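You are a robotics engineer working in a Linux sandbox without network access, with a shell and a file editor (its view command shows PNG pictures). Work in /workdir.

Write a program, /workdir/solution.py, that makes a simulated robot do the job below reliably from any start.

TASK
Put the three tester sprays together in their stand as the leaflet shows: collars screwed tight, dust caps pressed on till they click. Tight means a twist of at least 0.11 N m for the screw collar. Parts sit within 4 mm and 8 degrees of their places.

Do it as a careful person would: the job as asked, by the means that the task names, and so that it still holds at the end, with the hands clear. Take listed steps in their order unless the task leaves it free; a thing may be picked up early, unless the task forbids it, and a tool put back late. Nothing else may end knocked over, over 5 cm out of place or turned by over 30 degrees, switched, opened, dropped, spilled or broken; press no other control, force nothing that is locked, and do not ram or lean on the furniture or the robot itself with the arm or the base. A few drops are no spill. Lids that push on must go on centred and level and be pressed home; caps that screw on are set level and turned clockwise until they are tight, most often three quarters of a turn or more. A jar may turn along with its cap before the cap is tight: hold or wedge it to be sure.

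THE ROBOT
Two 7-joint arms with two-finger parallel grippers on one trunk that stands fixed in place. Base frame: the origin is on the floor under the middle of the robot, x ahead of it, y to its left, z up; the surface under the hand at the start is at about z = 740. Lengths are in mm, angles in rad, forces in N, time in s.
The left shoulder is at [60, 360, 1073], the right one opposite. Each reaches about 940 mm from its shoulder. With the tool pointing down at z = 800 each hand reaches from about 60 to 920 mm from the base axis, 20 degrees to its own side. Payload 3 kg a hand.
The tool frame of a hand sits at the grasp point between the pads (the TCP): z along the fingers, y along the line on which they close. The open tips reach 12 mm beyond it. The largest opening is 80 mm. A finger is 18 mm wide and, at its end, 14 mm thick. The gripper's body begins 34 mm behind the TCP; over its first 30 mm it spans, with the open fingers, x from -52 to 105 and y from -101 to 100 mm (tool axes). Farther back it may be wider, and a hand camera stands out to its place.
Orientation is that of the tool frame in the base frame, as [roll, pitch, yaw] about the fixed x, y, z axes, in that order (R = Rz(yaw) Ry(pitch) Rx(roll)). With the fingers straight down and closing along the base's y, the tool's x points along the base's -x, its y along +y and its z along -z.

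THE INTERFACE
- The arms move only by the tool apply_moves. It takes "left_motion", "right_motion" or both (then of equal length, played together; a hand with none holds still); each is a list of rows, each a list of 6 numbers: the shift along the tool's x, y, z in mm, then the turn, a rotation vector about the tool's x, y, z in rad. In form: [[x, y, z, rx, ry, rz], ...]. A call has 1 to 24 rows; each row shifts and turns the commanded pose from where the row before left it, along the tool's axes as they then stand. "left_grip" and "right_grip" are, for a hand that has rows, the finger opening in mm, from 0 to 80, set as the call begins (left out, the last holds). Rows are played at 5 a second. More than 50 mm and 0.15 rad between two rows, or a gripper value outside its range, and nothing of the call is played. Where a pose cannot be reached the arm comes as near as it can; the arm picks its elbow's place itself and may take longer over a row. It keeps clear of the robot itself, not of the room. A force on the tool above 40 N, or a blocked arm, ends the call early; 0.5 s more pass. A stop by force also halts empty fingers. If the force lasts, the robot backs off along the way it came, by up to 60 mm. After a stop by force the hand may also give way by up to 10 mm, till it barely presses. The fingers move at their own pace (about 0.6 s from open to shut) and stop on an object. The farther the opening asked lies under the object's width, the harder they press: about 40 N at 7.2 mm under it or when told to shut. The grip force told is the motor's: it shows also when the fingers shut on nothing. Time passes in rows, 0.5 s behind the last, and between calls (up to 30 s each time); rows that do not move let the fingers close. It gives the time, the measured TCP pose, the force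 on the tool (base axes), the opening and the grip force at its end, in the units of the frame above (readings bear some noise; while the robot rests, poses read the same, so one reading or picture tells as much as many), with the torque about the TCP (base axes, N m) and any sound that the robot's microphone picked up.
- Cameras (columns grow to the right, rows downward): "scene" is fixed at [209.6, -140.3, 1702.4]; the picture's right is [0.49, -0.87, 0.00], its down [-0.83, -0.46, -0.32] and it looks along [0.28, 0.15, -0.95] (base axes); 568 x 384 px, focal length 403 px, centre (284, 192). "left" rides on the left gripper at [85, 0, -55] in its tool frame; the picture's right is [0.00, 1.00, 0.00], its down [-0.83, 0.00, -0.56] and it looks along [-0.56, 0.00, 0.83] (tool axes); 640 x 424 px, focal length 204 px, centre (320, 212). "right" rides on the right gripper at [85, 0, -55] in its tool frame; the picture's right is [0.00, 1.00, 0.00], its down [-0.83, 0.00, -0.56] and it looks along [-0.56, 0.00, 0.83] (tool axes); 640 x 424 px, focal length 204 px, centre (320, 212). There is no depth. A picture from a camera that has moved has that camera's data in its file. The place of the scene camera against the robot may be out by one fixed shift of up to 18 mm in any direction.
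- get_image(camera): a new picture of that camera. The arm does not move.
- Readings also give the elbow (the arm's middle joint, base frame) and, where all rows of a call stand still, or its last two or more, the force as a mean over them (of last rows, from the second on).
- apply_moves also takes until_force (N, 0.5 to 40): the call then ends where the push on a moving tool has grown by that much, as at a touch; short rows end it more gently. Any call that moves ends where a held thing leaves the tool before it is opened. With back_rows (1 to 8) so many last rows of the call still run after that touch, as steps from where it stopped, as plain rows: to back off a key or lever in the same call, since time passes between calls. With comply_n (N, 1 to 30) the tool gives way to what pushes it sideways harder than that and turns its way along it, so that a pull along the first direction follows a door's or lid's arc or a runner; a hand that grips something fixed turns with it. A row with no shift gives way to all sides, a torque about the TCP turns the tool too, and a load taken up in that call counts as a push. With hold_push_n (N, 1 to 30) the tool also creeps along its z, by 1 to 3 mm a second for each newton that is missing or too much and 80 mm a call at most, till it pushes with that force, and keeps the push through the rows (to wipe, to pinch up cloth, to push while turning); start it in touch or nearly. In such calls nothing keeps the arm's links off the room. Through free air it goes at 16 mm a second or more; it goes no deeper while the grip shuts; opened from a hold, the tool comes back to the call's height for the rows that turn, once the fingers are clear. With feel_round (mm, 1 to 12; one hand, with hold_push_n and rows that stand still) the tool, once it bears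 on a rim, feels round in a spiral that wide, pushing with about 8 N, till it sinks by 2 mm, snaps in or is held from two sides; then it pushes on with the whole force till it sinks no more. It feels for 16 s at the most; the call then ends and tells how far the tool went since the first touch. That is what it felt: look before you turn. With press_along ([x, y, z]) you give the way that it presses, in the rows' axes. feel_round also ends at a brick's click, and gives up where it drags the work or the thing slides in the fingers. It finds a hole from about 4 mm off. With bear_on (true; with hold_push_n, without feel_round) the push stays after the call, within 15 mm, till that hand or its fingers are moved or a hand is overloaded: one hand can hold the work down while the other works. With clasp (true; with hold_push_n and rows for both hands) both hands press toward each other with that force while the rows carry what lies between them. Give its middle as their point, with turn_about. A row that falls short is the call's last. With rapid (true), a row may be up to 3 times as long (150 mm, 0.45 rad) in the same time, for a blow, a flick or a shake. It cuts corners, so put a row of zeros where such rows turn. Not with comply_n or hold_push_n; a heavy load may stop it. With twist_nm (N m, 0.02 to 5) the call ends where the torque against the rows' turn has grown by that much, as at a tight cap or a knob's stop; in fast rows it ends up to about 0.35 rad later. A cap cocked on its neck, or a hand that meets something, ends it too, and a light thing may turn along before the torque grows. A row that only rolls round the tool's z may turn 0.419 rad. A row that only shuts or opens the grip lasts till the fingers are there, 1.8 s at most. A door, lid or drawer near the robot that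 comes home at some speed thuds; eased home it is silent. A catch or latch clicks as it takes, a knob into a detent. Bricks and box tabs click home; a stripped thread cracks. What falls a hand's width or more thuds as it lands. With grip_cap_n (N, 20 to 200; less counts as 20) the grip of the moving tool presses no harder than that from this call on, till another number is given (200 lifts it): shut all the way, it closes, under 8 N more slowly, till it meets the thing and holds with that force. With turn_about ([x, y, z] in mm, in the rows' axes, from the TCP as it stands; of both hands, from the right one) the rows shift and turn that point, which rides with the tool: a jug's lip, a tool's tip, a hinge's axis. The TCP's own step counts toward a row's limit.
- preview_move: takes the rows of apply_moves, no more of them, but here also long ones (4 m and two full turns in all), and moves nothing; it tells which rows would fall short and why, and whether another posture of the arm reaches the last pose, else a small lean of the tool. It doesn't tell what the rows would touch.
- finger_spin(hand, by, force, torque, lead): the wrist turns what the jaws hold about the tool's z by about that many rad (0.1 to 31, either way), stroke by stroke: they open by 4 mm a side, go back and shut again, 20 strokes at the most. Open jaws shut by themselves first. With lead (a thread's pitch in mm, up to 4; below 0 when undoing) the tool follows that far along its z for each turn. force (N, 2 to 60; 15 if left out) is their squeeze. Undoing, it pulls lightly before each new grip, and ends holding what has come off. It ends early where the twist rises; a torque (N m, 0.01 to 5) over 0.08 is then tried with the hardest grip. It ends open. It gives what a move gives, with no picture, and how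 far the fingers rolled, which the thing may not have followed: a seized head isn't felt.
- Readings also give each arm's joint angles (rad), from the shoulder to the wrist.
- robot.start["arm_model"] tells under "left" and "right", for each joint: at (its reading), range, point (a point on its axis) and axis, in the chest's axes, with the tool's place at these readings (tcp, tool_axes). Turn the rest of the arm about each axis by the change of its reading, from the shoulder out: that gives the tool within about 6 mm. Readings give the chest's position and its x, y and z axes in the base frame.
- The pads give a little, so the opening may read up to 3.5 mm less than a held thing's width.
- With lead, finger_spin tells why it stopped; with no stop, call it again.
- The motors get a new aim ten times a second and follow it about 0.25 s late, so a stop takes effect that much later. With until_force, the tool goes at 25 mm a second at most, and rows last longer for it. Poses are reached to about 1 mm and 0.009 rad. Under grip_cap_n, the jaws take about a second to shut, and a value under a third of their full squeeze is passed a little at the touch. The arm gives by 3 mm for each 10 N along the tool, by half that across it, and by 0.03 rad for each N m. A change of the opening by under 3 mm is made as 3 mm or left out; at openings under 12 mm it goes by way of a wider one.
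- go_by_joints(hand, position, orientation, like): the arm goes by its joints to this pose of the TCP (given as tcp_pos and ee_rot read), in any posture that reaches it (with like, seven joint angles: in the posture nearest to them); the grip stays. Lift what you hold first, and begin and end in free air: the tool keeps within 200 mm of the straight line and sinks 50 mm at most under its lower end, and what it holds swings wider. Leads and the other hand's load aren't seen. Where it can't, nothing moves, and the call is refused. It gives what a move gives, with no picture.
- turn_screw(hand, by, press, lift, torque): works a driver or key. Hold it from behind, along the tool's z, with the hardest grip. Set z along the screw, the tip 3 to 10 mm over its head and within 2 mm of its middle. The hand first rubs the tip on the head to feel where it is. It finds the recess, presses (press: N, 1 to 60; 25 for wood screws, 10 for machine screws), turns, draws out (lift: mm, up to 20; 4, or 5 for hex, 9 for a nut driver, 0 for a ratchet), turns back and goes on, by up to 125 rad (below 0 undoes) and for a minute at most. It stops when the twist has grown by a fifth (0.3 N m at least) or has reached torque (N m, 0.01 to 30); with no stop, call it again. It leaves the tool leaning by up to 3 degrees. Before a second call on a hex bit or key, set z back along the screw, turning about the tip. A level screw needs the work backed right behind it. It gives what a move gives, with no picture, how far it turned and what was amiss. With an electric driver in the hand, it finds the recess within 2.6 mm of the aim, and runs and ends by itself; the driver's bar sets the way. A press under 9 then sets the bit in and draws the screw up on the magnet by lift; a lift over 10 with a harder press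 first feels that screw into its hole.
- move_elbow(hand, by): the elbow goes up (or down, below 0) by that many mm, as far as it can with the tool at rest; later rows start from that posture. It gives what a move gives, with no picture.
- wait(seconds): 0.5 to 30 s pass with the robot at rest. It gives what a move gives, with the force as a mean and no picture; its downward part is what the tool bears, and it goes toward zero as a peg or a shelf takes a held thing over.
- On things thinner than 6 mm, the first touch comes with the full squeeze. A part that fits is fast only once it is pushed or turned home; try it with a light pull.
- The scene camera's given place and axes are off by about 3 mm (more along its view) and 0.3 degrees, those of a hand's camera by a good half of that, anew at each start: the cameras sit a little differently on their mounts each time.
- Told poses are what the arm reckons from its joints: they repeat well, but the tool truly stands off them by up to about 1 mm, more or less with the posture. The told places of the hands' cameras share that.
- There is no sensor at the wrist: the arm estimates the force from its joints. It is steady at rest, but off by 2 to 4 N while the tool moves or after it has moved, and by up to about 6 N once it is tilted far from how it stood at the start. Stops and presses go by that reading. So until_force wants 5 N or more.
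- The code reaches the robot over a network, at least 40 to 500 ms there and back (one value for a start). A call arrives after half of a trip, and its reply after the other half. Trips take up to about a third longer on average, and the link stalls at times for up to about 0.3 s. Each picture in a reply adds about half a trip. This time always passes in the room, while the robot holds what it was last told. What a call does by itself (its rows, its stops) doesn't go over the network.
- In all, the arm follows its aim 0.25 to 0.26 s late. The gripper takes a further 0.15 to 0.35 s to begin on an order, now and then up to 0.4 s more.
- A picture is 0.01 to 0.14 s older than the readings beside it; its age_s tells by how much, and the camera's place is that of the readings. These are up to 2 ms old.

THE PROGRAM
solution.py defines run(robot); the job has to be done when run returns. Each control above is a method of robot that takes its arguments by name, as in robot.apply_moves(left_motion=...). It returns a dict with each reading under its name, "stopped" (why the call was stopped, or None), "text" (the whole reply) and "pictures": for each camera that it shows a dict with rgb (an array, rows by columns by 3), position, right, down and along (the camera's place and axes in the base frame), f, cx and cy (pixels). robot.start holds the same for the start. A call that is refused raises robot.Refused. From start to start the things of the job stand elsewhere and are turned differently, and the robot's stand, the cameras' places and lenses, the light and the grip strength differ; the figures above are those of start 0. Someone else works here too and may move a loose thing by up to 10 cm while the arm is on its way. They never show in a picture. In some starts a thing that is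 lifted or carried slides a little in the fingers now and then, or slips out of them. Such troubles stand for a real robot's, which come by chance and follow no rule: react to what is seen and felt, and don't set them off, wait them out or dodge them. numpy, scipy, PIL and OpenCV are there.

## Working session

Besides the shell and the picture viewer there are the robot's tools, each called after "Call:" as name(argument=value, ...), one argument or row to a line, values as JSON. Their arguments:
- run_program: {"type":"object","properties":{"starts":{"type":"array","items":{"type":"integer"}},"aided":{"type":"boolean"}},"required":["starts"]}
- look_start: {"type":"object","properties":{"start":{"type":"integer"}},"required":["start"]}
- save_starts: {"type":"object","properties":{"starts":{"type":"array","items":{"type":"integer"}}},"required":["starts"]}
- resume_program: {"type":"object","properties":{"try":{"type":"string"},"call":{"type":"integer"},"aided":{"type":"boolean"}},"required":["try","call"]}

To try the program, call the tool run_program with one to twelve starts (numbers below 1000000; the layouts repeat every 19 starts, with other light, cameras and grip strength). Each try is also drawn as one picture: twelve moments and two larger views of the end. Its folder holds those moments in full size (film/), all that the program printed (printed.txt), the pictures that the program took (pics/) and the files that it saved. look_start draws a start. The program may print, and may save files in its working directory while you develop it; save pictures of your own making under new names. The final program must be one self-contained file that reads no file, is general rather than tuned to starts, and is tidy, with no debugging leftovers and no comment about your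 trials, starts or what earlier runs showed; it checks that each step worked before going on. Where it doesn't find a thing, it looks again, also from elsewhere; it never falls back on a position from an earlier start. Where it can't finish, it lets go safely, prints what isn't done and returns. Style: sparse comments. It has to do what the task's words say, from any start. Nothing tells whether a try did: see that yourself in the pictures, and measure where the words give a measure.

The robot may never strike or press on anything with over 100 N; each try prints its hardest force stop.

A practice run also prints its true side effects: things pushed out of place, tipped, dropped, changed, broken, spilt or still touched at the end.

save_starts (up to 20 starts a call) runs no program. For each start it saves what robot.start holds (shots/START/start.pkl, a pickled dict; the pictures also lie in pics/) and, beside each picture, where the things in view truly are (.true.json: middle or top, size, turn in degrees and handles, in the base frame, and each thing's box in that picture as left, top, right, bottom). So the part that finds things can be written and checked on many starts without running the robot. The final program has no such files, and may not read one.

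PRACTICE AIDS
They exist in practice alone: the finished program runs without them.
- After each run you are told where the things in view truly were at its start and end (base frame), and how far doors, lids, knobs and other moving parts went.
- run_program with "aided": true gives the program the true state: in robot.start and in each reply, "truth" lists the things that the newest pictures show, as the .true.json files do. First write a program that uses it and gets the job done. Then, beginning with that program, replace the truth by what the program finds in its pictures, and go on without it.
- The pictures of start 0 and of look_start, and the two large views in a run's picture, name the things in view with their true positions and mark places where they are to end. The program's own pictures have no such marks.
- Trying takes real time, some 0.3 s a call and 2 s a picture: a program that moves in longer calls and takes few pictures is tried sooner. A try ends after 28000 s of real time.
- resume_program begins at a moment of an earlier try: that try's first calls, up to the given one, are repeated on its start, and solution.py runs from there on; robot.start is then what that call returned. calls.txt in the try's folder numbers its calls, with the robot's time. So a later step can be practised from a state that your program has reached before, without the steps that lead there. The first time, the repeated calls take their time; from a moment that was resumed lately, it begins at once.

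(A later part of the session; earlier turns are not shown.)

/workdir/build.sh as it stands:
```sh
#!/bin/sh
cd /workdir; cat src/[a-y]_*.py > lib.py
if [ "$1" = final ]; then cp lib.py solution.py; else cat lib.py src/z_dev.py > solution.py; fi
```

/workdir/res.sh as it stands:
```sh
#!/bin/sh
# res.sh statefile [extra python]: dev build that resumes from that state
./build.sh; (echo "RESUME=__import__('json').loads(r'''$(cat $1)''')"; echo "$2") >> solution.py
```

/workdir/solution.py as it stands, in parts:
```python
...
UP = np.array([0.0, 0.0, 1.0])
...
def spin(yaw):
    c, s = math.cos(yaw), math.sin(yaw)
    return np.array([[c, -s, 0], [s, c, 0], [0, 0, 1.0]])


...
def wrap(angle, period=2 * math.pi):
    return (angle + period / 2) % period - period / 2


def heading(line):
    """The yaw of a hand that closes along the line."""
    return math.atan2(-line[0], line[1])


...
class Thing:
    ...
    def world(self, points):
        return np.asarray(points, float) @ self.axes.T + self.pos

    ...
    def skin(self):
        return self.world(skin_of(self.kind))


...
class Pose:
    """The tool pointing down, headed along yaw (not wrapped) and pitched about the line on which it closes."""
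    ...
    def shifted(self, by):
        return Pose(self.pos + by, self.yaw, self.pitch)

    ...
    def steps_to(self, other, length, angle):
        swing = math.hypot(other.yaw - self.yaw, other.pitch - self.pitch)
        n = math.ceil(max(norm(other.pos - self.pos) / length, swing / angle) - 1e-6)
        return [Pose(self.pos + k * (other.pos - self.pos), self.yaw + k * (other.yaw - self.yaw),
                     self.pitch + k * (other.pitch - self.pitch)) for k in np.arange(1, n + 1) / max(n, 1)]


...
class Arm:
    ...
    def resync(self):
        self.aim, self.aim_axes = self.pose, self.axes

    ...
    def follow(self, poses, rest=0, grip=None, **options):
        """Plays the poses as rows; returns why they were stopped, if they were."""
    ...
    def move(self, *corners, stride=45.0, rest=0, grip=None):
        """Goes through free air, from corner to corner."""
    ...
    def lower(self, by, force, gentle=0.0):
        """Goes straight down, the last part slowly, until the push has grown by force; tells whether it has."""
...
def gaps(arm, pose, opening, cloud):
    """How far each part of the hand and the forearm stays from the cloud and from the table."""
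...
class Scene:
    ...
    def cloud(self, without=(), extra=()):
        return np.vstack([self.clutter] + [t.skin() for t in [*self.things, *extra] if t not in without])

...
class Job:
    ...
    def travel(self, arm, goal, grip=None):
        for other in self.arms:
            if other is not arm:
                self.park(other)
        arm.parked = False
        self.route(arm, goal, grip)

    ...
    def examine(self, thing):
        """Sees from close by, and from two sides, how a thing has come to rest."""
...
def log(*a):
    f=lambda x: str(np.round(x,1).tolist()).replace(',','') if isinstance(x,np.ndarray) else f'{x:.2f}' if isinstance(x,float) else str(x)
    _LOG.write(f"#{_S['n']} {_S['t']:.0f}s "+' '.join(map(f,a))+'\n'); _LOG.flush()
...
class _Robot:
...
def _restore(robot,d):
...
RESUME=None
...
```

View /workdir/v/a.png

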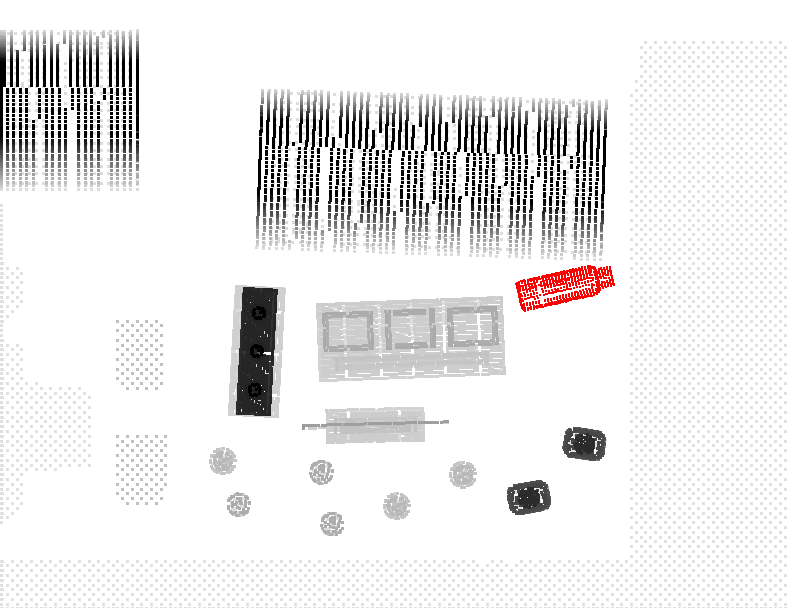

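```bash
cd /workdir && cat > exp_drag.py <<'E'
def run(robot):
    robot=_Robot(robot); job=_S['job']=_restore(robot,RESUME); sc=job.scene
    try:
        t=[t for t in sc.things if t.fallen][0]; arm=job.arms[0]
        for side,along,swing in ((-60,0,0),(-50,0,0),(0,0,0.6),(0,40,0),(-40,0,-0.5)):
            ax=t.axes[:,2]; yaw=wrap(heading(ax),math.pi); top=t.skin()[:,2].max()
            p=Pose([*t.world(48*UP)[:2],top+12],yaw)
            job.travel(arm,p.shifted(25*UP),45); arm.lower(35,6,gentle=20)
            q=Pose(arm.aim.pos+spin(yaw)@[side,along,0],yaw+swing)
            before=t.world(48*UP); log('DRAG',side,along,swing,'top',top,gaps(arm,p,45,sc.cloud([t])).min())
            arm.follow(arm.aim.steps_to(q,5,0.08),hold_push_n=8); arm.resync()
            arm.move(arm.aim.shifted(50*UP),stride=20,rest=2)
            job.astray[t]=[]; t.pos=t.pos+(q.pos-p.pos)*[.7,.7,0]; job.examine(t)
            log('RESULT',(t.world(48*UP)-before)@spin(yaw),wrap(heading(t.axes[:,2])-yaw,math.pi))
        print('DONE')
    except Exception: log(_tb.format_exc()); print(_tb.format_exc().splitlines()[-1][:200])
    log('END real %.0f'%(_time.time()-_S['t0']))
E
./res.sh runs/030_start18/state057s.json; cat exp_drag.py >> solution.py
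```

```text
(no output)
```

Call:
resume_program(
  try="030_start18",
  call=57,
  aided=true,
)

```text
start 18: the program ran to its end; ended at 252 s after 40 calls; force stops 0; side effects: none; picture: runs/031_start18/film.png
truly, at the start (base frame, mm): tester stand middle [628.0, -12.0, 758.0], turned -87.0 degrees; purple spray bottle middle [496.0, -229.0, 799.0], turned -103.0 degrees; mist pump middle [564.0, 183.0, 823.0], turned -92.0 degrees; green spray bottle middle [681.0, -197.0, 799.0], turned -93.0 degrees; mist pump middle [612.0, 181.0, 823.0], turned -92.0 degrees; orange spray bottle middle [429.0, -160.0, 799.0], turned -81.0 degrees; mist pump middle [660.0, 179.0, 823.0], turned -92.0 degrees; tester sign middle [520.0, 33.0, 767.0], turned -89.0 degrees; screw collar middle [475.0, 224.0, 752.0], turned -106.0 degrees; dust cap middle [420.0, 204.0, 756.0], turned -123.0 degrees; screw collar middle [459.0, -77.0, 752.0], turned -153.0 degrees; dust cap middle [461.0, 100.0, 756.0], turned -113.0 degrees; screw collar middle [419.0, 6.0, 752.0], turned -66.0 degrees; dust cap middle [396.0, 87.0, 756.0], turned 117.0 degrees; pump holder middle [612.0, 181.0, 801.0], turned -92.0 degrees; cistern blocks carton middle [599.0, 315.0, 749.0], turned -90.0 degrees
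truly, at the end (base frame, mm): tester stand middle [628.0, -12.0, 758.0], turned -87.0 degrees; purple spray bottle middle [458.0, -208.0, 799.0], turned -132.0 degrees; mist pump middle [564.0, 183.0, 823.0], turned -92.0 degrees; green spray bottle middle [592.0, -191.0, 758.0], turned 43.0 degrees; mist pump middle [612.0, 181.0, 823.0], turned -92.0 degrees; orange spray bottle middle [429.0, -160.0, 799.0], turned -81.0 degrees; mist pump middle [660.0, 179.0, 823.0], turned -92.0 degrees; tester sign middle [520.0, 33.0, 767.0], turned -89.0 degrees; screw collar middle [475.0, 224.0, 752.0], turned -106.0 degrees; dust cap middle [420.0, 204.0, 756.0], turned -123.0 degrees; screw collar middle [459.0, -77.0, 752.0], turned -153.0 degrees; dust cap middle [461.0, 100.0, 756.0], turned -113.0 degrees; screw collar middle [419.0, 6.0, 752.0], turned -66.0 degrees; dust cap middle [396.0, 87.0, 756.0], turned 117.0 degrees; sign holder middle [520.0, 33.0, 749.0], turned 1.0 degrees; tester spray leaflet middle [834.0, -46.0, 873.0], turned -92.0 degrees
truly, parts that move: green mailer front wall turns from 90 (shut) to 0 (open) degrees: 0 at the start, 0 to 0 on the way, 0 at the end; green mailer right front ear turns from 90 (shut) to 0 (open) degrees: -0 at the start, -0 to -0 on the way, -0 at the end
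DONE
```

```bash
cd /workdir && grep -E "DRAG|RESULT" runs/031_start18/log.txt; ls; cat exp_drag.py; wc -l src/*.py
```

```text
#59 155s DRAG -60 0 0 top 791.22 30.53
#65 167s RESULT [-34.3 -0.5 -7.4] -0.01
#67 179s DRAG -50 0 0 top 777.55 46.85
#73 190s RESULT [-47.6 1.3 0.0] -0.00
#75 199s DRAG 0 0 0.60 top 777.95 -7.48
#81 210s RESULT [-1.8 -0.2 3.3] 0.56
#83 220s DRAG 0 40 0 top 781.85 27.22
#89 230s RESULT [2.2 38.5 -2.1] -0.01
#91 241s DRAG -40 0 -0.50 top 781.33 -1.99
#97 252s RESULT [-2.0 -0.3 4.4] -0.02
ba.py
bak
base_explore.py
build.sh
cal.py
cs.py
data.py
det.py
drops.py
ed.py
ex2.py
exp.py
exp_drag.py
exp_drop.py
exp_fake.py
exp_head.py
exp_inj.py
exp_pinch.py
exp_stop.py
lay.py
layouts.txt
lg.sh
lib.py
log.txt
mk_worlds.py
mont.py
mounts.pkl
moved.py
nat.py
o1
o2
ortho.py
ov.py
ov2.py
padmounts.pkl
pecks.py
pics
pk.py
pl.py
pl2.py
pl3.py
pl4.py
pl5.py
pl6.py
pl7.py
r2.py
r3.py
r4.py
res.py
res.sh
runs
rv.py
shots
show.py
slides.py
solution.py
src
st.py
start0
sv.py
t1.py
t10.py
t11.py
t12.py
t2.py
t3.py
t4.py
t5.py
t6.py
t7.py
t8.py
t9.py
top.py
tv.py
v
worlds.pkl
def run(robot):
    robot=_Robot(robot); job=_S['job']=_restore(robot,RESUME); sc=job.scene
    try:
        t=[t for t in sc.things if t.fallen][0]; arm=job.arms[0]
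        for side,along,swing in ((-60,0,0),(-50,0,0),(0,0,0.6),(0,40,0),(-40,0,-0.5)):
            ax=t.axes[:,2]; yaw=wrap(heading(ax),math.pi); top=t.skin()[:,2].max()
            p=Pose([*t.world(48*UP)[:2],top+12],yaw)
            job.travel(arm,p.shifted(25*UP),45); arm.lower(35,6,gentle=20)
            q=Pose(arm.aim.pos+spin(yaw)@[side,along,0],yaw+swing)
            before=t.world(48*UP); log('DRAG',side,along,swing,'top',top,gaps(arm,p,45,sc.cloud([t])).min())
            arm.follow(arm.aim.steps_to(q,5,0.08),hold_push_n=8); arm.resync()
            arm.move(arm.aim.shifted(50*UP),stride=20,rest=2)
            job.astray[t]=[]; t.pos=t.pos+(q.pos-p.pos)*[.7,.7,0]; job.examine(t)
            log('RESULT',(t.world(48*UP)-before)@spin(yaw),wrap(heading(t.axes[:,2])-yaw,math.pi))
        print('DONE')
    except Exception: log(_tb.format_exc()); print(_tb.format_exc().splitlines()[-1][:200])
    log('END real %.0f'%(_time.time()-_S['t0']))
  175 src/a_geometry.py
  233 src/b_vision.py
  201 src/c_search.py
  200 src/d_arm.py
  392 src/e_plan.py
  633 src/f_job.py
  128 src/z_dev.py
 1962 total
```

```bash
cd /workdir && cat src/a_geometry.py src/d_arm.py
```

```text
"""Puts three tester sprays together in their stand: bottles, pumps, collars, caps, then the sign."""
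import collections
import functools
import itertools
import math
import re

import cv2
import numpy as np
from scipy import ndimage
from scipy.optimize import least_squares
from scipy.spatial import ConvexHull, cKDTree
from scipy.spatial.transform import Rotation

TABLE = 740.0
UP = np.array([0.0, 0.0, 1.0])


# ---------------------------------------------------------------- shapes

def spin(yaw):
    c, s = math.cos(yaw), math.sin(yaw)
    return np.array([[c, -s, 0], [s, c, 0], [0, 0, 1.0]])


def turn(vector):
    return Rotation.from_rotvec(vector).as_matrix()


def wrap(angle, period=2 * math.pi):
    return (angle + period / 2) % period - period / 2


def heading(line):
    """The yaw of a hand that closes along the line."""
    return math.atan2(-line[0], line[1])


def norm(vector):
    return float(np.linalg.norm(vector))


class Solid:
    """A convex piece of one colour."""

    def __init__(self, points, tone):
        points = np.asarray(points, float)
        hull = ConvexHull(points)
        planes = np.unique(hull.equations.round(5), axis=0)
        self.points, self.faces, self.tone = points[hull.vertices], points[hull.simplices], tone
        self.normals, self.offsets = planes[:, :3], planes[:, 3]
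        self.middle = self.points.mean(0)
        self.radius = np.linalg.norm(self.points - self.middle, axis=1).max()

    def cuts(self, eye, ends):
        rate = (ends - eye) @ self.normals.T + 1e-12
        share = -(self.normals @ eye + self.offsets) / rate
        enter = np.where(rate < 0, share, 0).max(1).clip(min=0)
        return enter < np.where(rate > 0, share, 1).min(1).clip(max=1)


def block(xs, ys, zs, tone):
    return Solid(list(itertools.product(xs, ys, zs)), tone)


def ring(radius, z, half=(0, 0), count=24):
    """A circle, or with half a rounded rectangle."""
    angles = (np.arange(count) + 0.5) * 2 * math.pi / count
    around = np.c_[np.cos(angles), np.sin(angles)]
    return np.c_[radius * around + np.sign(around) * half, np.full(count, float(z))]


def barrel(tone, *rings):
    return Solid(np.vstack([ring(*r) for r in rings]), tone)


def trough(x, y, inner, wall, floor, top, flare):
    """Four walls, each with a lip that leans out by flare (sideways, up)."""
    solids = []
    for axis, side in itertools.product((0, 1), (-1, 1)):
        def section(out, z, thickness):
            corners = [(side * (inner[axis] / 2 + out + t), end * (inner[1 - axis] / 2 + wall), z)
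                       for t in (0, thickness) for end in (-1, 1)]
            return [(x + c[axis], y + c[1 - axis], z) for c in corners]
        solids.append(Solid(section(0, floor, wall) + section(0, top, wall), 'black'))
        solids.append(Solid(section(0, top, wall) + section(flare[0], top + flare[1], flare[2]), 'black'))
    return solids


def bottle_shape(tone):
    half = (13.9, 6.8)
    return [barrel(tone, (9.1, 0, half), (11, 3, half), (11, 91.6, half), (9, 97.8, half), (5, 100.6, half)),
            barrel(tone, (11.9, 100.6), (11.9, 118)), barrel('mouth', (8.3, 117.9), (8.3, 118))]


COLOURS = ('purple', 'green', 'orange')
POCKETS = [np.array([x, 12.6, 10.0]) for x in (-78, 0, 78)]
SLOT = np.array([0, -27.5, 10.0])
SEAT_HEIGHTS = {'pump': 10.0, 'collar': 113.0, 'cap': 124.0}
RACK = [np.array([0, y, 14.0]) for y in (-48, 0, 48)]
SHAPES = {
    **{tone: bottle_shape(tone) for tone in COLOURS},
    'pump': [barrel('white', (7.15, 110), (7.15, 137), (5.5, 138)), barrel('white', (11.1, 108), (11.1, 110)),
             barrel('white', (2.1, 74), (6, 82), (6, 108)), barrel('white', (2.1, 0), (2.1, 74))],
    'collar': [barrel('black', (15.6, 0), (15.6, 15.6)), barrel('black', (11, 15.6), (11, 22.5), (9.2, 24))],
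    'cap': [barrel('teal', (13.5, 0), (13.5, 30.1), (11.7, 32))],
    'sign': [block((-90, 90), (-1.9, 1.9), (0, 34), 'yellow')],
    'stand': [block((-115, 115), (-47.5, 47.5), (0, 10), None),
              *[wall for x, y, _ in POCKETS for wall in trough(x, y, (51.5, 37.8), 4, 10, 32.1, (2.1, 1, 2.1))],
              *trough(*SLOT[:2], (181.1, 4.7), 4.2, 10, 13, (2.3, 3.2, 1.5))],
    'pump holder': [block((-30, 30), (-80, 80), (0, 8), 'wood'), block((-20, 20), (-78, 78), (112, 122), 'wood'),
                    block((-20, 20), (-78, -68), (8, 112), 'wood'), block((-20, 20), (68, 78), (8, 112), 'wood')],
    'sign holder': [block((-60, 60), (-20, 20), (0, 10), None), block((-50, 50), (-8, 8), (10, 18), None)],
    'leaflet': [Solid([(x, y, z) for x in (-215, 215) for y, z in ((-6, 0), (120, 268), (193, 0))], None)],
}


class Thing:
    """A shape at a place, by the middle of its foot. base: what it rides on; fast: screwed or pressed home."""

    def __init__(self, kind, pos, yaw=0.0, solids=None, axes=None):
        self.kind, self.pos = kind, np.array(pos, float)
        self.axes = spin(yaw) if axes is None else axes
        self.solids = solids or SHAPES[kind]
        self.base, self.index, self.fast = None, None, False

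    @property
    def yaw(self):
        return math.atan2(self.axes[1, 0], self.axes[0, 0])

    @property
    def fallen(self):
        return self.axes[2, 2] < 0.99

    @property
    def seated(self):
        return self.base is not None and self.base.kind == 'stand'

    def world(self, points):
        return np.asarray(points, float) @ self.axes.T + self.pos

    def local(self, points):
        return (np.asarray(points, float) - self.pos) @ self.axes

    def copy(self, pos=None, yaw=None):
        return Thing(self.kind, self.pos if pos is None else pos, solids=self.solids,
                     axes=self.axes if yaw is None else spin(yaw))

    def skin(self):
        return self.world(skin_of(self.kind))


@functools.lru_cache(None)
def skin_of(kind):
    """Points all over a shape's surface; the pump holder is closed, as nothing gets under its top from above."""
    gap = 10.0 if kind == 'leaflet' else 4.0
    points = []
    for solid in SHAPES[kind] + [block((-20, 20), (-78, 78), (8, 112), None)] * (kind == 'pump holder'):
        for a, b, c in solid.faces:
            n = int(max(norm(b - a), norm(c - a), norm(c - b)) / gap) + 1
            i, j = np.triu_indices(n + 1)
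            points.append(a + np.outer(i / n, b - a) + np.outer((j - i) / n, c - a))
    points = np.vstack(points)
    return points[np.unique(np.round(points / gap), axis=0, return_index=True)[1]]


def hand_shape(opening):
    """What the hand's own camera sees of it, in tool axes."""
    solids = [block((-20, 20), (-104, 104), (-110, -34), None)]
    for side in (-1, 1):
        def section(inner, outer, z):
            return [(x, side * (opening / 2 + y), z) for x in (-9.5, 9.5) for y in (inner, outer)]
        solids.append(Solid(section(0.8, 14.5, 10.5) + section(0.8, 14.5, -5), 'black'))
        solids.append(Solid(section(8, 15, -5) + section(12, 27, -22) + section(0, 27, -36), None))
    return solids


# ---------------------------------------------------------------- arms

class Trouble(Exception):
    """Something went wrong that a new look and another try may mend."""


class Pose:
    """The tool pointing down, headed along yaw (not wrapped) and pitched about the line on which it closes."""

    def __init__(self, pos, yaw=0.0, pitch=0.0):
        self.pos, self.yaw, self.pitch = np.array(pos, float), yaw, pitch
        c, s = math.cos(pitch), math.sin(pitch)
        self.axes = spin(yaw) @ np.array([[-c, 0, s], [0, 1, 0], [-s, 0, -c]])

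    def shifted(self, by):
        return Pose(self.pos + by, self.yaw, self.pitch)

    def at_height(self, z):
        return self.shifted((z - self.pos[2]) * UP)

    def steps_to(self, other, length, angle):
        swing = math.hypot(other.yaw - self.yaw, other.pitch - self.pitch)
        n = math.ceil(max(norm(other.pos - self.pos) / length, swing / angle) - 1e-6)
        return [Pose(self.pos + k * (other.pos - self.pos), self.yaw + k * (other.yaw - self.yaw),
                     self.pitch + k * (other.pitch - self.pitch)) for k in np.arange(1, n + 1) / max(n, 1)]


class Grasp:
    """How a thing sits in the hand: its foot in tool axes, the pitch that sets it upright, its yaw less the hand's."""

    def __init__(self, thing, pos, axes, seen=None):
        seen = seen or thing
        self.thing, self.foot = thing, (seen.pos - pos) @ axes
        inside = axes.T @ seen.axes
        self.pitch = math.atan2(-inside[0, 2], -inside[2, 2])
        level = Pose(pos, 0, self.pitch).axes @ inside
        self.twist = math.atan2(level[1, 0], level[0, 0])

    def pose_for(self, foot, yaw):
        pose = Pose(foot, yaw, self.pitch)
        return pose.shifted(-pose.axes @ self.foot)

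    def load_at(self, pos, axes):
        inside = Pose(pos, 0, self.pitch).axes.T @ spin(self.twist)
        return Thing(self.thing.kind, pos + axes @ self.foot, axes=axes @ inside)


UPPER_ARM, FOREARM, WRIST_BACK, WRIST_SIDE, FOREARM_KINK = 326.6, 392.8, 207.0, 88.0, 0.212


def rows_between(pos, axes, poses):
    rows = []
    for pose in poses:
        rows.append([*((pose.pos - pos) @ axes), *Rotation.from_matrix(axes.T @ pose.axes).as_rotvec()])
        pos, axes = pose.pos, pose.axes
    return [[float(value) for value in row] for row in rows]


class Arm:
    def __init__(self, robot, side):
        self.robot, self.side, self.sign = robot, side, 1 if side == 'left' else -1
        model = robot.start['arm_model'][side]
        self.shoulder = np.array(robot.start['chest position']) + model['point'][1]
        roll_sign = np.sign(model['axis'][6][2])
        self.roll_range = sorted(roll_sign * np.array(model['range'][6]))
        self.mount, self.grasp, self.parked, self.clicks = np.zeros(6), None, False, 0
        self.read(robot.start)
        eye, axes = camera_frame(robot.start['pictures'][side])
        self.tool_from_camera = (self.pos - eye) @ axes, axes.T @ self.axes
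        self.aim = Pose(self.pos, self.bearing(self.pos) + roll_sign * model['at'][6])
        self.resync()

    def read(self, reply):
        self.pos = np.array(reply[self.side + '_tcp_pos'], float)
        self.axes = Rotation.from_euler('xyz', reply[self.side + '_ee_rot']).as_matrix()
        self.opening = reply[self.side + '_opening']
        self.torque = reply[self.side + '_moment'][2]

    def listen(self, reply):
        self.clicks += bool(re.search('heard.*(snap|click)', reply.get('text', '')))

    @property
    def pose(self):
        yaw = self.aim.yaw + wrap(heading(self.axes[:, 1]) - self.aim.yaw)
        return Pose(self.pos, yaw, math.atan2(self.axes[:, 2] @ spin(yaw)[:, 0], -self.axes[2, 2]))

    def resync(self):
        self.aim, self.aim_axes = self.pose, self.axes

    def bearing(self, pos):
        return math.atan2(*(pos - self.shoulder)[1::-1])

    def posture(self, pose):
        """With the elbow up: wrist, forearm's direction, room to full stretch (mm) and to the roll's ends (rad)."""
        z = pose.axes[:, 2]
        wrist = back = pose.pos - WRIST_BACK * z
        for _ in range(4):
            way = wrist - self.shoulder
            span = norm(way)
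            bend = math.acos(np.clip((span ** 2 + FOREARM ** 2 - UPPER_ARM ** 2) / (2 * span * FOREARM), -1, 1))
            slope = math.asin(way[2] / span) - bend - FOREARM_KINK
            forearm = spin(self.bearing(wrist)) @ [math.cos(slope), 0, math.sin(slope)]
            outward = forearm - (forearm @ z) * z
            outward /= norm(outward)
            wrist = back - WRIST_SIDE * outward
        plain = pose.yaw - self.bearing(pose.pos)
        roll = plain + wrap(math.atan2(-outward @ pose.axes[:, 1], -outward @ pose.axes[:, 0]) - plain)
        slack = UPPER_ARM + FOREARM - norm(wrist - self.shoulder)
        return wrist, forearm, slack, min(roll - self.roll_range[0], self.roll_range[1] - roll)

    def reaches(self, pose, spare=6.0):
        _, _, slack, roll_room = self.posture(pose)
        return slack > spare and roll_room > 0.12

    def swings(self, start, end):
        """Whether the arm reaches all poses on the way between two, a little higher up."""
        return all(self.reaches(pose.shifted(50 * UP), 0) for pose in start.steps_to(end, 80, 0.3))

    def follow(self, poses, rest=0, grip=None, **options):
        """Plays the poses as rows; returns why they were stopped, if they were."""
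        if grip is not None:
            options[self.side + '_grip'] = float(np.clip(grip, 0, 80))
        poses = poses + [(poses or [self.aim])[-1]] * rest or [self.aim]
        for first in range(0, len(poses), 24):
            path = [self.aim, *poses[first:first + 24]]
            rows = rows_between(self.aim.pos, self.aim_axes, path[1:])
            try:
                reply = self.robot.apply_moves(**{self.side + '_motion': rows}, **options)
            except self.robot.Refused as refusal:
                raise Trouble(f'a move of the {self.side} arm was refused: {refusal}')
            self.read(reply)
            self.listen(reply)
            stopped = reply['stopped']
            self.aim = self.nearest_on(path) if stopped else path[-1]
            self.aim_axes = self.aim.axes
            if stopped:
                if 'measured one' in stopped:
                    self.resync()
                return stopped
        return None

    def nearest_on(self, path):
        fine = [path[0]] + [pose for a, b in zip(path, path[1:]) for pose in a.steps_to(b, 0.2, 0.004)]
        return min(fine, key=lambda pose: norm(pose.pos - self.pos) + 100 * norm(pose.axes - self.axes))

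    def move(self, *corners, stride=45.0, rest=0, grip=None):
        """Goes through free air, from corner to corner."""
        poses, last = [], self.aim
        for corner in corners:
            steps = last.steps_to(corner, stride, 0.14)
            poses += [last] * bool(poses and steps) + steps
            last = corner
        stopped = self.follow(poses, rest, grip)
        if stopped:
            raise Trouble(f'the {self.side} arm was stopped: {stopped}')
        missed = norm(self.pos - self.aim.pos)
        if rest and missed > 2:
            self.resync()
            if missed > 15:
                raise Trouble(f'the {self.side} arm fell short')

    def roll(self, yaw):
        """Turns the upright tool about itself."""
        if self.follow(self.aim.steps_to(Pose(self.aim.pos, yaw), 1, 0.4), rest=1):
            raise Trouble(f'the {self.side} hand was stopped while turning')

    def trim(self, goal, foot=(0, 0, 0), within=0.5):
        """Nudges the hand until the point foot (tool axes) stands as it would in the goal pose."""
        for share in (1, 0.6):
            off = goal.pos + goal.axes @ foot - self.pos - self.axes @ foot
            swing = goal.yaw - self.pose.yaw
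            if norm(off * [1, 1, 0.3]) < within and abs(swing) + abs(goal.pitch - self.aim.pitch) < within / 80:
                return
            self.move(Pose(self.aim.pos + share * off, self.aim.yaw + share * swing, goal.pitch), stride=15, rest=1)

    def lower(self, by, force, gentle=0.0):
        """Goes straight down, the last part slowly, until the push has grown by force; tells whether it has."""
        slow = self.aim.shifted(-max(by - gentle, 0) * UP)
        poses = self.aim.steps_to(slow, max(5.0, by / 10), 1) + slow.steps_to(self.aim.shifted(-by * UP), 2.5, 1)
        stopped = self.follow(poses, until_force=force)
        if stopped and 'as much as was asked' not in stopped:
            raise Trouble(f'the {self.side} arm was stopped: {stopped}')
        return bool(stopped)

    def holds(self):
        return PARTS[self.grasp.thing.kind].fills(self.opening, self.grasp.twist)

        self.follow([], grip=opening)

    def look(self):
        reply = self.robot.get_image(camera=self.side)
        self.listen(reply)
        picture = reply['pictures'][self.side]
        (eye, axes), (shift, swing) = camera_frame(picture), self.tool_from_camera
        self.pos, self.axes = eye + axes @ shift, axes @ swing
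        load = self.grasp and self.grasp.load_at(self.pos, self.axes)
        return View(picture, self.pos, self.axes, self.opening, self.mount, load)
```

```bash
cd /workdir && cat src/e_plan.py
```

```text
# ---------------------------------------------------------------- planning

def boxes(*rows):
    """Rounded boxes from rows of (x range, y range, z range, rounding)."""
    spans = np.array([row[:3] for row in rows], float)
    rounding = np.array([row[3] for row in rows], float)
    return spans.mean(2), abs(spans[..., 1] - spans[..., 0]) / 2 - rounding[:, None], rounding


def box_gaps(points, shape):
    middles, halves, rounding = shape
    if not len(points):
        return np.full(len(middles), 99.0)
    outside = abs(points[:, None] - middles) - halves
    return (np.linalg.norm(outside.clip(min=0), axis=-1) + outside.max(-1).clip(max=0)).min(0) - rounding


@functools.lru_cache(None)
def hand_boxes(opening):
    fingers = [((-9.5, 9.5), (side * opening / 2, side * (opening / 2 + thick)), zs, 0)
               for side in (-1, 1) for thick, zs in ((14.3, (-5, 12)), (20, (-14, -5)), (26, (-34, -14)))]
    return boxes(*fingers, ((-21, 21), (-104, 104), (-80, -34), 4), ((-32, 32), (-104, 104), (-110, -70), 8),
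                 ((-53, -20), (-17, 17), (-81, -45), 0), ((76, 111), (-17, 17), (-84, -46), 4),
                 ((20, 85), (-8, 8), (-105, -62), 0), ((-32, 32), (-94, 82), (-158, -108), 10),
                 ((-47, 47), (-47, 47), (-270, -108), 28))


FINGER_BOXES = 6


def gaps(arm, pose, opening, cloud):
    """How far each part of the hand and the forearm stays from the cloud and from the table."""
    middles, halves, rounding = shape = hand_boxes(round(opening))
    near = (cloud - pose.pos) @ pose.axes
    near = near[(abs(near - [28, 0, -128]) < [110, 130, 166]).all(1)]
    floor = pose.pos[2] + middles @ pose.axes[2] - halves @ abs(pose.axes[2]) - rounding - TABLE
    floor[:FINGER_BOXES] = 99
    wrist, forearm, _, _ = arm.posture(pose)
    balls = wrist - np.outer([-45, 0, 60, 120, 180], forearm)
    tall = cloud[cloud[:, 2] > balls[:, 2].min() - 90]
    arm_gap = np.linalg.norm(tall[:, None] - balls, axis=-1).min(initial=200) - 56
    return np.r_[np.minimum(box_gaps(near, shape), floor), min(arm_gap, balls[:, 2].min() - 62 - TABLE)]


def load_gap(load, cloud):
    near = load.local(cloud)
    shape = boxes(*[(*zip(s.points.min(0), s.points.max(0)), 0) for s in load.solids])
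    return box_gaps(near[(abs(near) < 170).all(1)], shape).min()


def crowding(gap):
    return 10 * ((1 - gap.clip(max=20) / 20) ** 3).sum()


class Part:
    """How one kind of part is handled. Heights are over its foot.

    stroke: how far over its seat its foot starts; play: how far off the seat's height it may come to rest;
    slack: how far off centre it still goes in."""

    def __init__(self, height, grasp, widths, symmetry, stroke, play, slack, pitches):
        self.height, self.grasp, self.widths, self.symmetry = height, grasp, widths, symmetry
        self.stroke, self.play, self.slack, self.pitches = stroke, play, slack, pitches

    def width(self, twist):
        return self.widths[round(twist / (math.pi / 2)) % len(self.widths)]

    def fills(self, opening, twist):
        return abs(opening - self.width(twist)) < min(4, self.width(twist) / 2)


LEANS = (0, 10, -10, 20, -20, 28, -28)
STEEP_LEANS = LEANS + (-40, -50)
PARTS = {**{tone: Part(118, 88, (36, 50), math.pi, 36, 12, 2.0, LEANS) for tone in COLOURS},
         'pump': Part(138, 128, (14,), 2 * math.pi, 120, 19, 3.0, LEANS),
         'collar': Part(24, 14, (31,), None, 45, 2.5, 0.75, (0,)),
         'cap': Part(32, 22, (27,), None, 34, 3, 0.85, (0,)),
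         'sign': Part(34, 37, (4, 180), math.pi, 18, 4.8, 1.7, (-72, -66, -60)),
         'pump holder': Part(138, 121, (156, 43), math.pi, 20, 4, 3.0, (0, 10, -10))}
SIGN_END = 89.0
# The heights at which a part that lies in a tight place can be taken.
HOLDS = {**dict.fromkeys(COLOURS, (20, 38, 56, 74, 88)), 'pump': (90, 100, 128)}
EASY = 14.0

Plan = collections.namedtuple('Plan', 'cost arm thing goal pick place')


def grasp_pose(thing, yaw, pitch, hold=None):
    pos = thing.world((hold or PARTS[thing.kind].grasp) * UP) + 7 * UP * (thing.fallen and thing.kind in COLOURS)
    pos[2] = max(pos[2], TABLE + 12.4 * math.cos(pitch) + 9.5 * abs(math.sin(pitch)) + 1.6)
    return Pose(pos + spin(yaw) @ [SIGN_END, 0, 0] * (thing.kind == 'sign'), yaw, pitch)


def open_width(thing, twist):
    return PARTS[thing.kind].width(twist) + (14 if thing.kind == 'sign' or thing.fallen else 22)


def free_width(thing, twist):
    return PARTS[thing.kind].width(twist) + (6 if thing.kind == 'sign' else 9)


def rate_poses(arm, thing, pitch, cloud, placing=False, hold=None):
    """The poses in which the arm can hold the thing where it is, with their costs."""
    kind, part = thing.kind, PARTS[thing.kind]
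    count, slant = (4, 0.4) if part.symmetry == math.pi else (36, 0.1)
    cloud = cloud[np.linalg.norm(cloud[:, :2] - thing.pos[:2], axis=1) < 420]
    lift = max(part.stroke + 20, TABLE + 70 - thing.pos[2]) if placing or not thing.fallen else 100
    rated = []
    for twist, laps in itertools.product(np.arange(count) * 2 * math.pi / count, (-1, 0, 1)):
        line = thing.axes @ spin(twist)[:, 1]
        pose = grasp_pose(thing, heading(line) + 2 * math.pi * laps, pitch, hold)
        facing = pose.yaw - arm.bearing(thing.pos)
        top = pose.shifted(lift * UP)
        if abs(line[2]) > slant or abs(facing) > 3.8 or part.width(twist) > 60 or \
                not (arm.reaches(pose) and arm.reaches(top)):
            continue
        gap = gaps(arm, pose, (free_width if placing else open_width)(thing, twist), cloud)
        if placing and kind == 'sign':
            gap[:FINGER_BOXES] += 8
        if gap[:FINGER_BOXES].min() > 1.5 and gap[FINGER_BOXES:].min() > 3.5:
            stretch = max(0, 60 - arm.posture(top)[2])
            rated.append((crowding(gap) + 0.8 * abs(facing) + 0.06 * stretch, pose))
    return rated


def rate_pitches(grasp):
    """The pitches at which a load can be set down, with their costs.

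    A fallen collar or cap need not be quite upright, as it rights itself; at worst it is laid on its side."""
    thing = grasp.thing
    if not thing.fallen or PARTS[thing.kind].symmetry:
        return [(0, round(grasp.pitch, 3))] * (-1.45 < grasp.pitch < 0.9)
    rated = []
    for pitch in np.radians((-60, -50, -35, -20, 0, 20, 28)):
        tilt = abs(wrap(pitch - grasp.pitch))
        if tilt < (0.6 if thing.kind == 'collar' else 0.4):
            rated.append((10 * tilt, pitch))
        elif abs(tilt - math.pi / 2) < 0.37 and -0.9 < pitch < 0.4:
            rated.append((40, pitch))
    return rated


def turned_right(goal, yaw):
    symmetry = PARTS[goal.kind].symmetry
    matters = goal.seated and symmetry or goal.kind == 'pump holder'
    return not matters or abs(wrap(yaw - goal.yaw, symmetry if goal.seated else 2 * math.pi)) < 0.1


def wrong_turn_cost(goal, yaw):
    """A pump's nozzle should face the front if it can; other parts must fit their seats."""
    return 0 if turned_right(goal, yaw) else 12 if goal.kind == 'pump' else math.inf


class Scene:
    """What is known to stand on the table."""

    def __init__(self, arms):
        self.arms, self.things, self.clutter = arms, [], np.zeros((0, 3))
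        # Where the holders stood before the robot moved them.
        self.homes = {}

    def all(self, *kinds):
        return [thing for thing in self.things if thing.kind in kinds]

    def loose(self, *kinds):
        return [thing for thing in self.all(*kinds) if not thing.seated]

    def one(self, kind):
        return self.all(kind)[0]

    def riders(self, thing):
        return [other for other in self.things if other.base is thing]

    def relocate(self, thing, to):
        for rider in self.riders(thing):
            rider.pos, rider.axes = to.world(thing.local(rider.pos)), to.axes @ thing.axes.T @ rider.axes
        thing.pos, thing.axes = to.pos, to.axes

    def cloud(self, without=(), extra=()):
        return np.vstack([self.clutter] + [t.skin() for t in [*self.things, *extra] if t not in without])

    def stack(self, place):
        return [t for t in self.things if t.seated and norm(t.pos[:2] - place[:2]) < 12]

    def seat(self, kind, index):
        """The part as it is to stand in its place."""
        stand = self.one('stand')
        place = stand.world(SLOT if kind == 'sign' else POCKETS[index] + SEAT_HEIGHTS.get(kind, 0) * UP)
        goal = Thing(kind, place, stand.yaw)
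        goal.base, goal.index = stand, index
        return goal

    def open_seats(self, kind):
        """The seats that are ready for a part of the kind."""
        if not self.all('stand'):
            return []
        if kind in COLOURS or kind == 'sign':
            return [self.seat(kind, COLOURS.index(kind) if kind in COLOURS else 0)]
        seats = [self.seat(kind, index) for index in range(3)] if kind in SEAT_HEIGHTS else []
        return [seat for seat in seats if len(self.stack(seat.pos)) == 1 + list(SEAT_HEIGHTS).index(kind)]

    def open_holes(self):
        """A pump as it would stand in each empty hole of its holder."""
        holes = []
        for holder, place in itertools.product(self.all('pump holder'), RACK):
            hole = Thing('pump', holder.world(place), holder.yaw)
            hole.base = holder
            if all(norm(hole.pos - pump.pos) > 9 for pump in self.riders(holder)):
                holes.append(hole)
        return holes

    def settle(self, thing):
        """Notes it if the thing stands in a seat."""
        for seat in self.open_seats(thing.kind):
            if norm((thing.pos - seat.pos) * [1, 1, 0.4]) < 5 and not thing.fallen:
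                for under in self.stack(seat.pos):
                    under.solids = [solid for solid in under.solids if solid.tone != 'mouth']
                thing.base, thing.index = seat.base, seat.index

    def sprays(self):
        return [self.seat(kind, index) for index, tone in enumerate(COLOURS) for kind in (tone, 'collar', 'cap')]

    def plan(self, thing, goal, pitches=None, without=()):
        """The best arm and poses to take the thing to the goal, or None."""
        pitches, best = pitches or (STEEP_LEANS if thing.fallen else PARTS[thing.kind].pitches), None
        without = [thing, *self.riders(thing), *without]
        here, there = self.cloud(without), self.cloud(without + self.stack(goal.pos))
        places = functools.lru_cache(None)(lambda arm, pitch: rate_poses(arm, goal, pitch, there, placing=True))
        for pitch, arm in itertools.product(pitches, self.arms):
            base = 0.2 * abs(pitch - pitches[0]) + 3 * (pitch != pitches[0]) + 1.5 * arm.parked
            if best and base > best.cost:
                continue
            options = []
            for pick_cost, pick in rate_poses(arm, thing, math.radians(pitch), here):
                grasp = Grasp(thing, pick.pos, pick.axes)
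                options += [(base + pick_cost + lean_cost + place_cost + 0.3 * abs(place.yaw - pick.yaw)
                             + wrong_turn_cost(goal, place.yaw + grasp.twist), pick, place)
                            for lean_cost, lean in rate_pitches(grasp) for place_cost, place in places(arm, lean)]
            for cost, pick, place in sorted(options, key=lambda option: option[0])[:30]:
                if cost < (best.cost if best else math.inf) and arm.swings(pick, place):
                    best = Plan(cost, arm, thing, goal, pick, place)
        return best

    def plan_place(self, arm, goal):
        """The best yaw at which the arm can bring what it holds to the goal, or None."""
        grasp = arm.grasp
        cloud = self.cloud([grasp.thing, *self.riders(grasp.thing), *self.stack(goal.pos)])
        rated = [(cost + wrong_turn_cost(goal, pose.yaw + grasp.twist) + 0.3 * abs(pose.yaw - arm.aim.yaw)
                  + 30 * (not arm.swings(arm.aim.shifted(-30 * UP), pose)), pose.yaw)
                 for cost, pose in rate_poses(arm, goal, grasp.pitch, cloud, placing=True)]
        cost, yaw = min(rated, default=(math.inf, None))
        return yaw if cost < math.inf else None

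    def free_turn(self, arm, pose, opening):
        """The widest span of yaws about the pose through which the hand can turn: (lowest, highest)."""
        cloud = self.cloud(self.stack(pose.pos))
        cloud = cloud[np.linalg.norm(cloud - pose.pos, axis=1) < 300]
        ends = []
        for step in (-0.1, 0.1):
            turned = Pose(pose.pos, pose.yaw + step)
            while arm.posture(turned)[3] > 0.25 and gaps(arm, turned, opening, cloud).min() > 3:
                turned = Pose(pose.pos, turned.yaw + step)
            ends.append(turned.yaw - step)
        return ends

    def awkward(self, thing):
        """Whether the thing will be hard to take from straight above once the sprays stand."""
        cloud = self.cloud([thing, *self.loose(*COLOURS)], self.sprays())
        return all(cost > EASY for arm in self.arms for cost, _ in rate_poses(arm, thing, 0, cloud))

    def free_spots(self, thing, count, without=()):
        """The thing as it could stand on bare table near the robot, best first."""
        places = spots(range(300, 640, 15), range(-390, 391, 15))
        cloud = self.cloud([thing, *without], self.sprays() * (not thing.fallen) + list(self.homes.values()))
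        low, tall = (cKDTree(part[:, :2]).query(places)[0] for part in (cloud, cloud[cloud[:, 2] > TABLE + 48]))
        room = np.minimum(low, tall - 45)
        merit = np.where(room > 42, room.clip(max=70), -np.inf) - 0.05 * np.linalg.norm(places - [520, 0], axis=1)
        found = []
        while len(found) < count and merit.max() > -np.inf:
            place = places[merit.argmax()]
            found.append(Thing(thing.kind, [*place, TABLE], heading(thing.axes[:, 1])))
            merit[np.linalg.norm(places - place, axis=1) < 100] = -np.inf
        return found

    def bare_pose(self, arm):
        """The nearest pose in which the arm stands its load on bare table."""
        grasp, here = arm.grasp, arm.aim
        load, cloud = grasp.load_at(here.pos, here.axes), self.cloud([grasp.thing, *self.riders(grasp.thing)])
        places = sorted(self.free_spots(grasp.thing, 5), key=lambda spot: norm(spot.pos - load.pos))
        poses = [grasp.pose_for([*load.pos[:2], TABLE], here.yaw)] + \
            [grasp.pose_for(spot.pos, here.yaw + swing) for spot in places for swing in (0, 0.8, -0.8, 1.6, -1.6)]
        for pose in poses:
            if arm.reaches(pose) and gaps(arm, pose, arm.opening + 9, cloud).min() > 3 and \
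                    load_gap(grasp.load_at(pose.pos, pose.axes), cloud) > 4:
                return pose
        return poses[min(1, len(poses) - 1)]

    def plan_aside(self, thing, without=()):
        """A plan that takes the thing from a tight or distant place to one from which it reaches its seat."""
        if thing.fallen and thing.kind in HOLDS:
            return self.plan_upright(thing, without) or self.plan_lay(thing, without)
        bottle = thing.kind in COLOURS
        seat = self.seat(thing.kind, COLOURS.index(thing.kind) if bottle else 1)
        for spot in self.free_spots(thing, 6):
            onward = self.plan(spot, seat, without=[thing])
            if onward and onward.cost < EASY:
                plan = self.plan(thing, spot, LEANS if bottle else STEEP_LEANS, without)
                if plan or abs(spot.pos[1]) < 150:
                    return plan
        return None

    def plan_upright(self, thing, without=()):
        """A plan that stands a fallen bottle on the table, or a fallen pump in its seat."""
        if thing.kind == 'pump':
            goals = self.open_seats('pump')[:1]
        else:
            cloud, goals = self.cloud([thing, *without]), self.free_spots(thing, 4, without)
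            if not any(rate_poses(arm, thing, pitch, cloud) for arm in self.arms for pitch in np.radians(STEEP_LEANS)):
                return None
            goals = [goal.copy(yaw=yaw) for goal in goals for yaw in (0, math.pi / 4)]
        plans = (self.plan(thing, goal, without=without) for goal in goals)
        return next((plan for plan in plans if plan and plan.cost < 3 * EASY), None)

    def plan_lay(self, thing, without=()):
        """A plan that takes a fallen bottle or pump by any hold and lays it where it can be stood up."""
        without = [thing, *without]
        cloud = self.cloud(without)
        picks = [(cost + 0.1 * abs(pitch), arm, pick)
                 for arm, pitch, hold in itertools.product(self.arms, STEEP_LEANS, HOLDS[thing.kind])
                 for cost, pick in rate_poses(arm, thing, math.radians(pitch), cloud, hold=hold)]
        swings = np.radians((0, 45, -45, 90, -90, 135, -135, 180))
        for spot, swing in itertools.product(self.free_spots(thing, 4, without), swings):
            for cost, arm, pick in sorted(picks, key=lambda option: option[0])[:12]:
                grasp = Grasp(thing, pick.pos, pick.axes)
                place = Pose(spot.pos, pick.yaw + swing, wrap(grasp.pitch + math.pi / 2, math.pi))
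                load = grasp.load_at(place.pos, place.axes)
                shift = np.r_[(spot.pos - load.skin().mean(0))[:2], TABLE - load.skin()[:, 2].min()]
                place, load = place.shifted(shift), load.copy(load.pos + shift)
                if load_gap(load, cloud) < 12:
                    break
                if arm.reaches(place) and arm.swings(pick, place) and \
                        gaps(arm, place.shifted(2 * UP), 62, cloud).min() > 5:
                    if self.plan_upright(load, without):
                        return Plan(cost, arm, thing, load, pick, place)
                    break
        return None

    def plan_room(self, thing):
        """A plan that sets the pump holder down where it no longer keeps the hand from the thing, or None."""
        holder = self.one('pump holder')
        along = [holder, *self.riders(holder)]
        freed = norm(thing.pos - holder.pos) < 220 and self.plan_aside(thing, along)
        if not freed or freed.cost > (3 if thing.fallen else 2) * EASY:
            return None
        others = self.cloud(along, [freed.goal])
        for shift in sorted(spots(range(-300, 121, 20), range(-440, 201, 20)), key=norm):
            spot = holder.copy(holder.pos + [*shift, 0])
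            if norm(spot.pos - freed.goal.pos) < 190 or load_gap(spot, others) < 12:
                continue
            filled = np.vstack([spot.skin(), spot.skin() + 30 * UP])
            if gaps(freed.arm, freed.pick, 55, filled).min() > 14:
                plan = self.plan(holder, spot)
                if plan and plan.cost < 2 * EASY:
                    return plan
        return None

    def plan_push(self):
        """An arm and two poses that push the sign's holder just far enough from the sprays to take the sign."""
        sign, holder, stand = self.one('sign'), self.one('sign holder'), self.one('stand')
        cloud, home = self.cloud([sign, holder]), self.homes['sign holder']
        ahead = sign.yaw + math.pi / 2 + math.pi * (sign.local(stand.pos)[1] < 0)
        options = itertools.product(range(0, 45, 4), np.radians(range(-24, 25, 6)))
        for shift, swing in sorted(options, key=lambda option: option[0] + 80 * abs(option[1])):
            moved = sign.copy(sign.pos - spin(ahead) @ [shift, 0, 0], sign.yaw + swing)
            under = holder.copy(holder.pos + moved.pos - sign.pos, holder.yaw + swing)
            if norm(under.pos - home.pos) > 40 or abs(wrap(under.yaw - home.yaw, math.pi)) > 0.43 or \
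                    shift < 45 * abs(swing) or load_gap(under, cloud) < 4:
                continue
            plan = self.plan(moved, self.seat('sign', 0), (-72,), [sign, holder])
            if not plan or plan.cost > 17:
                continue
            for pitch, arm in itertools.product(np.radians((0, 10, 20, 28)), self.arms):
                yaw = wrap(ahead)
                tip = Pose((0, 0, 0), yaw, pitch).axes @ [9.5, 0, 12]
                start = Pose(holder.pos + spin(yaw) @ [14, 0, 0] + 13 * UP - tip, yaw, pitch)
                end = Pose(under.pos + spin(yaw + swing) @ ([8, 0, 13] - tip @ spin(yaw)), yaw + swing, pitch)
                if all(arm.reaches(pose) and gaps(arm, pose, 60, cloud)[FINGER_BOXES:].min() > 6
                       for pose in (start, end)):
                    return arm, start, end
        return None
```

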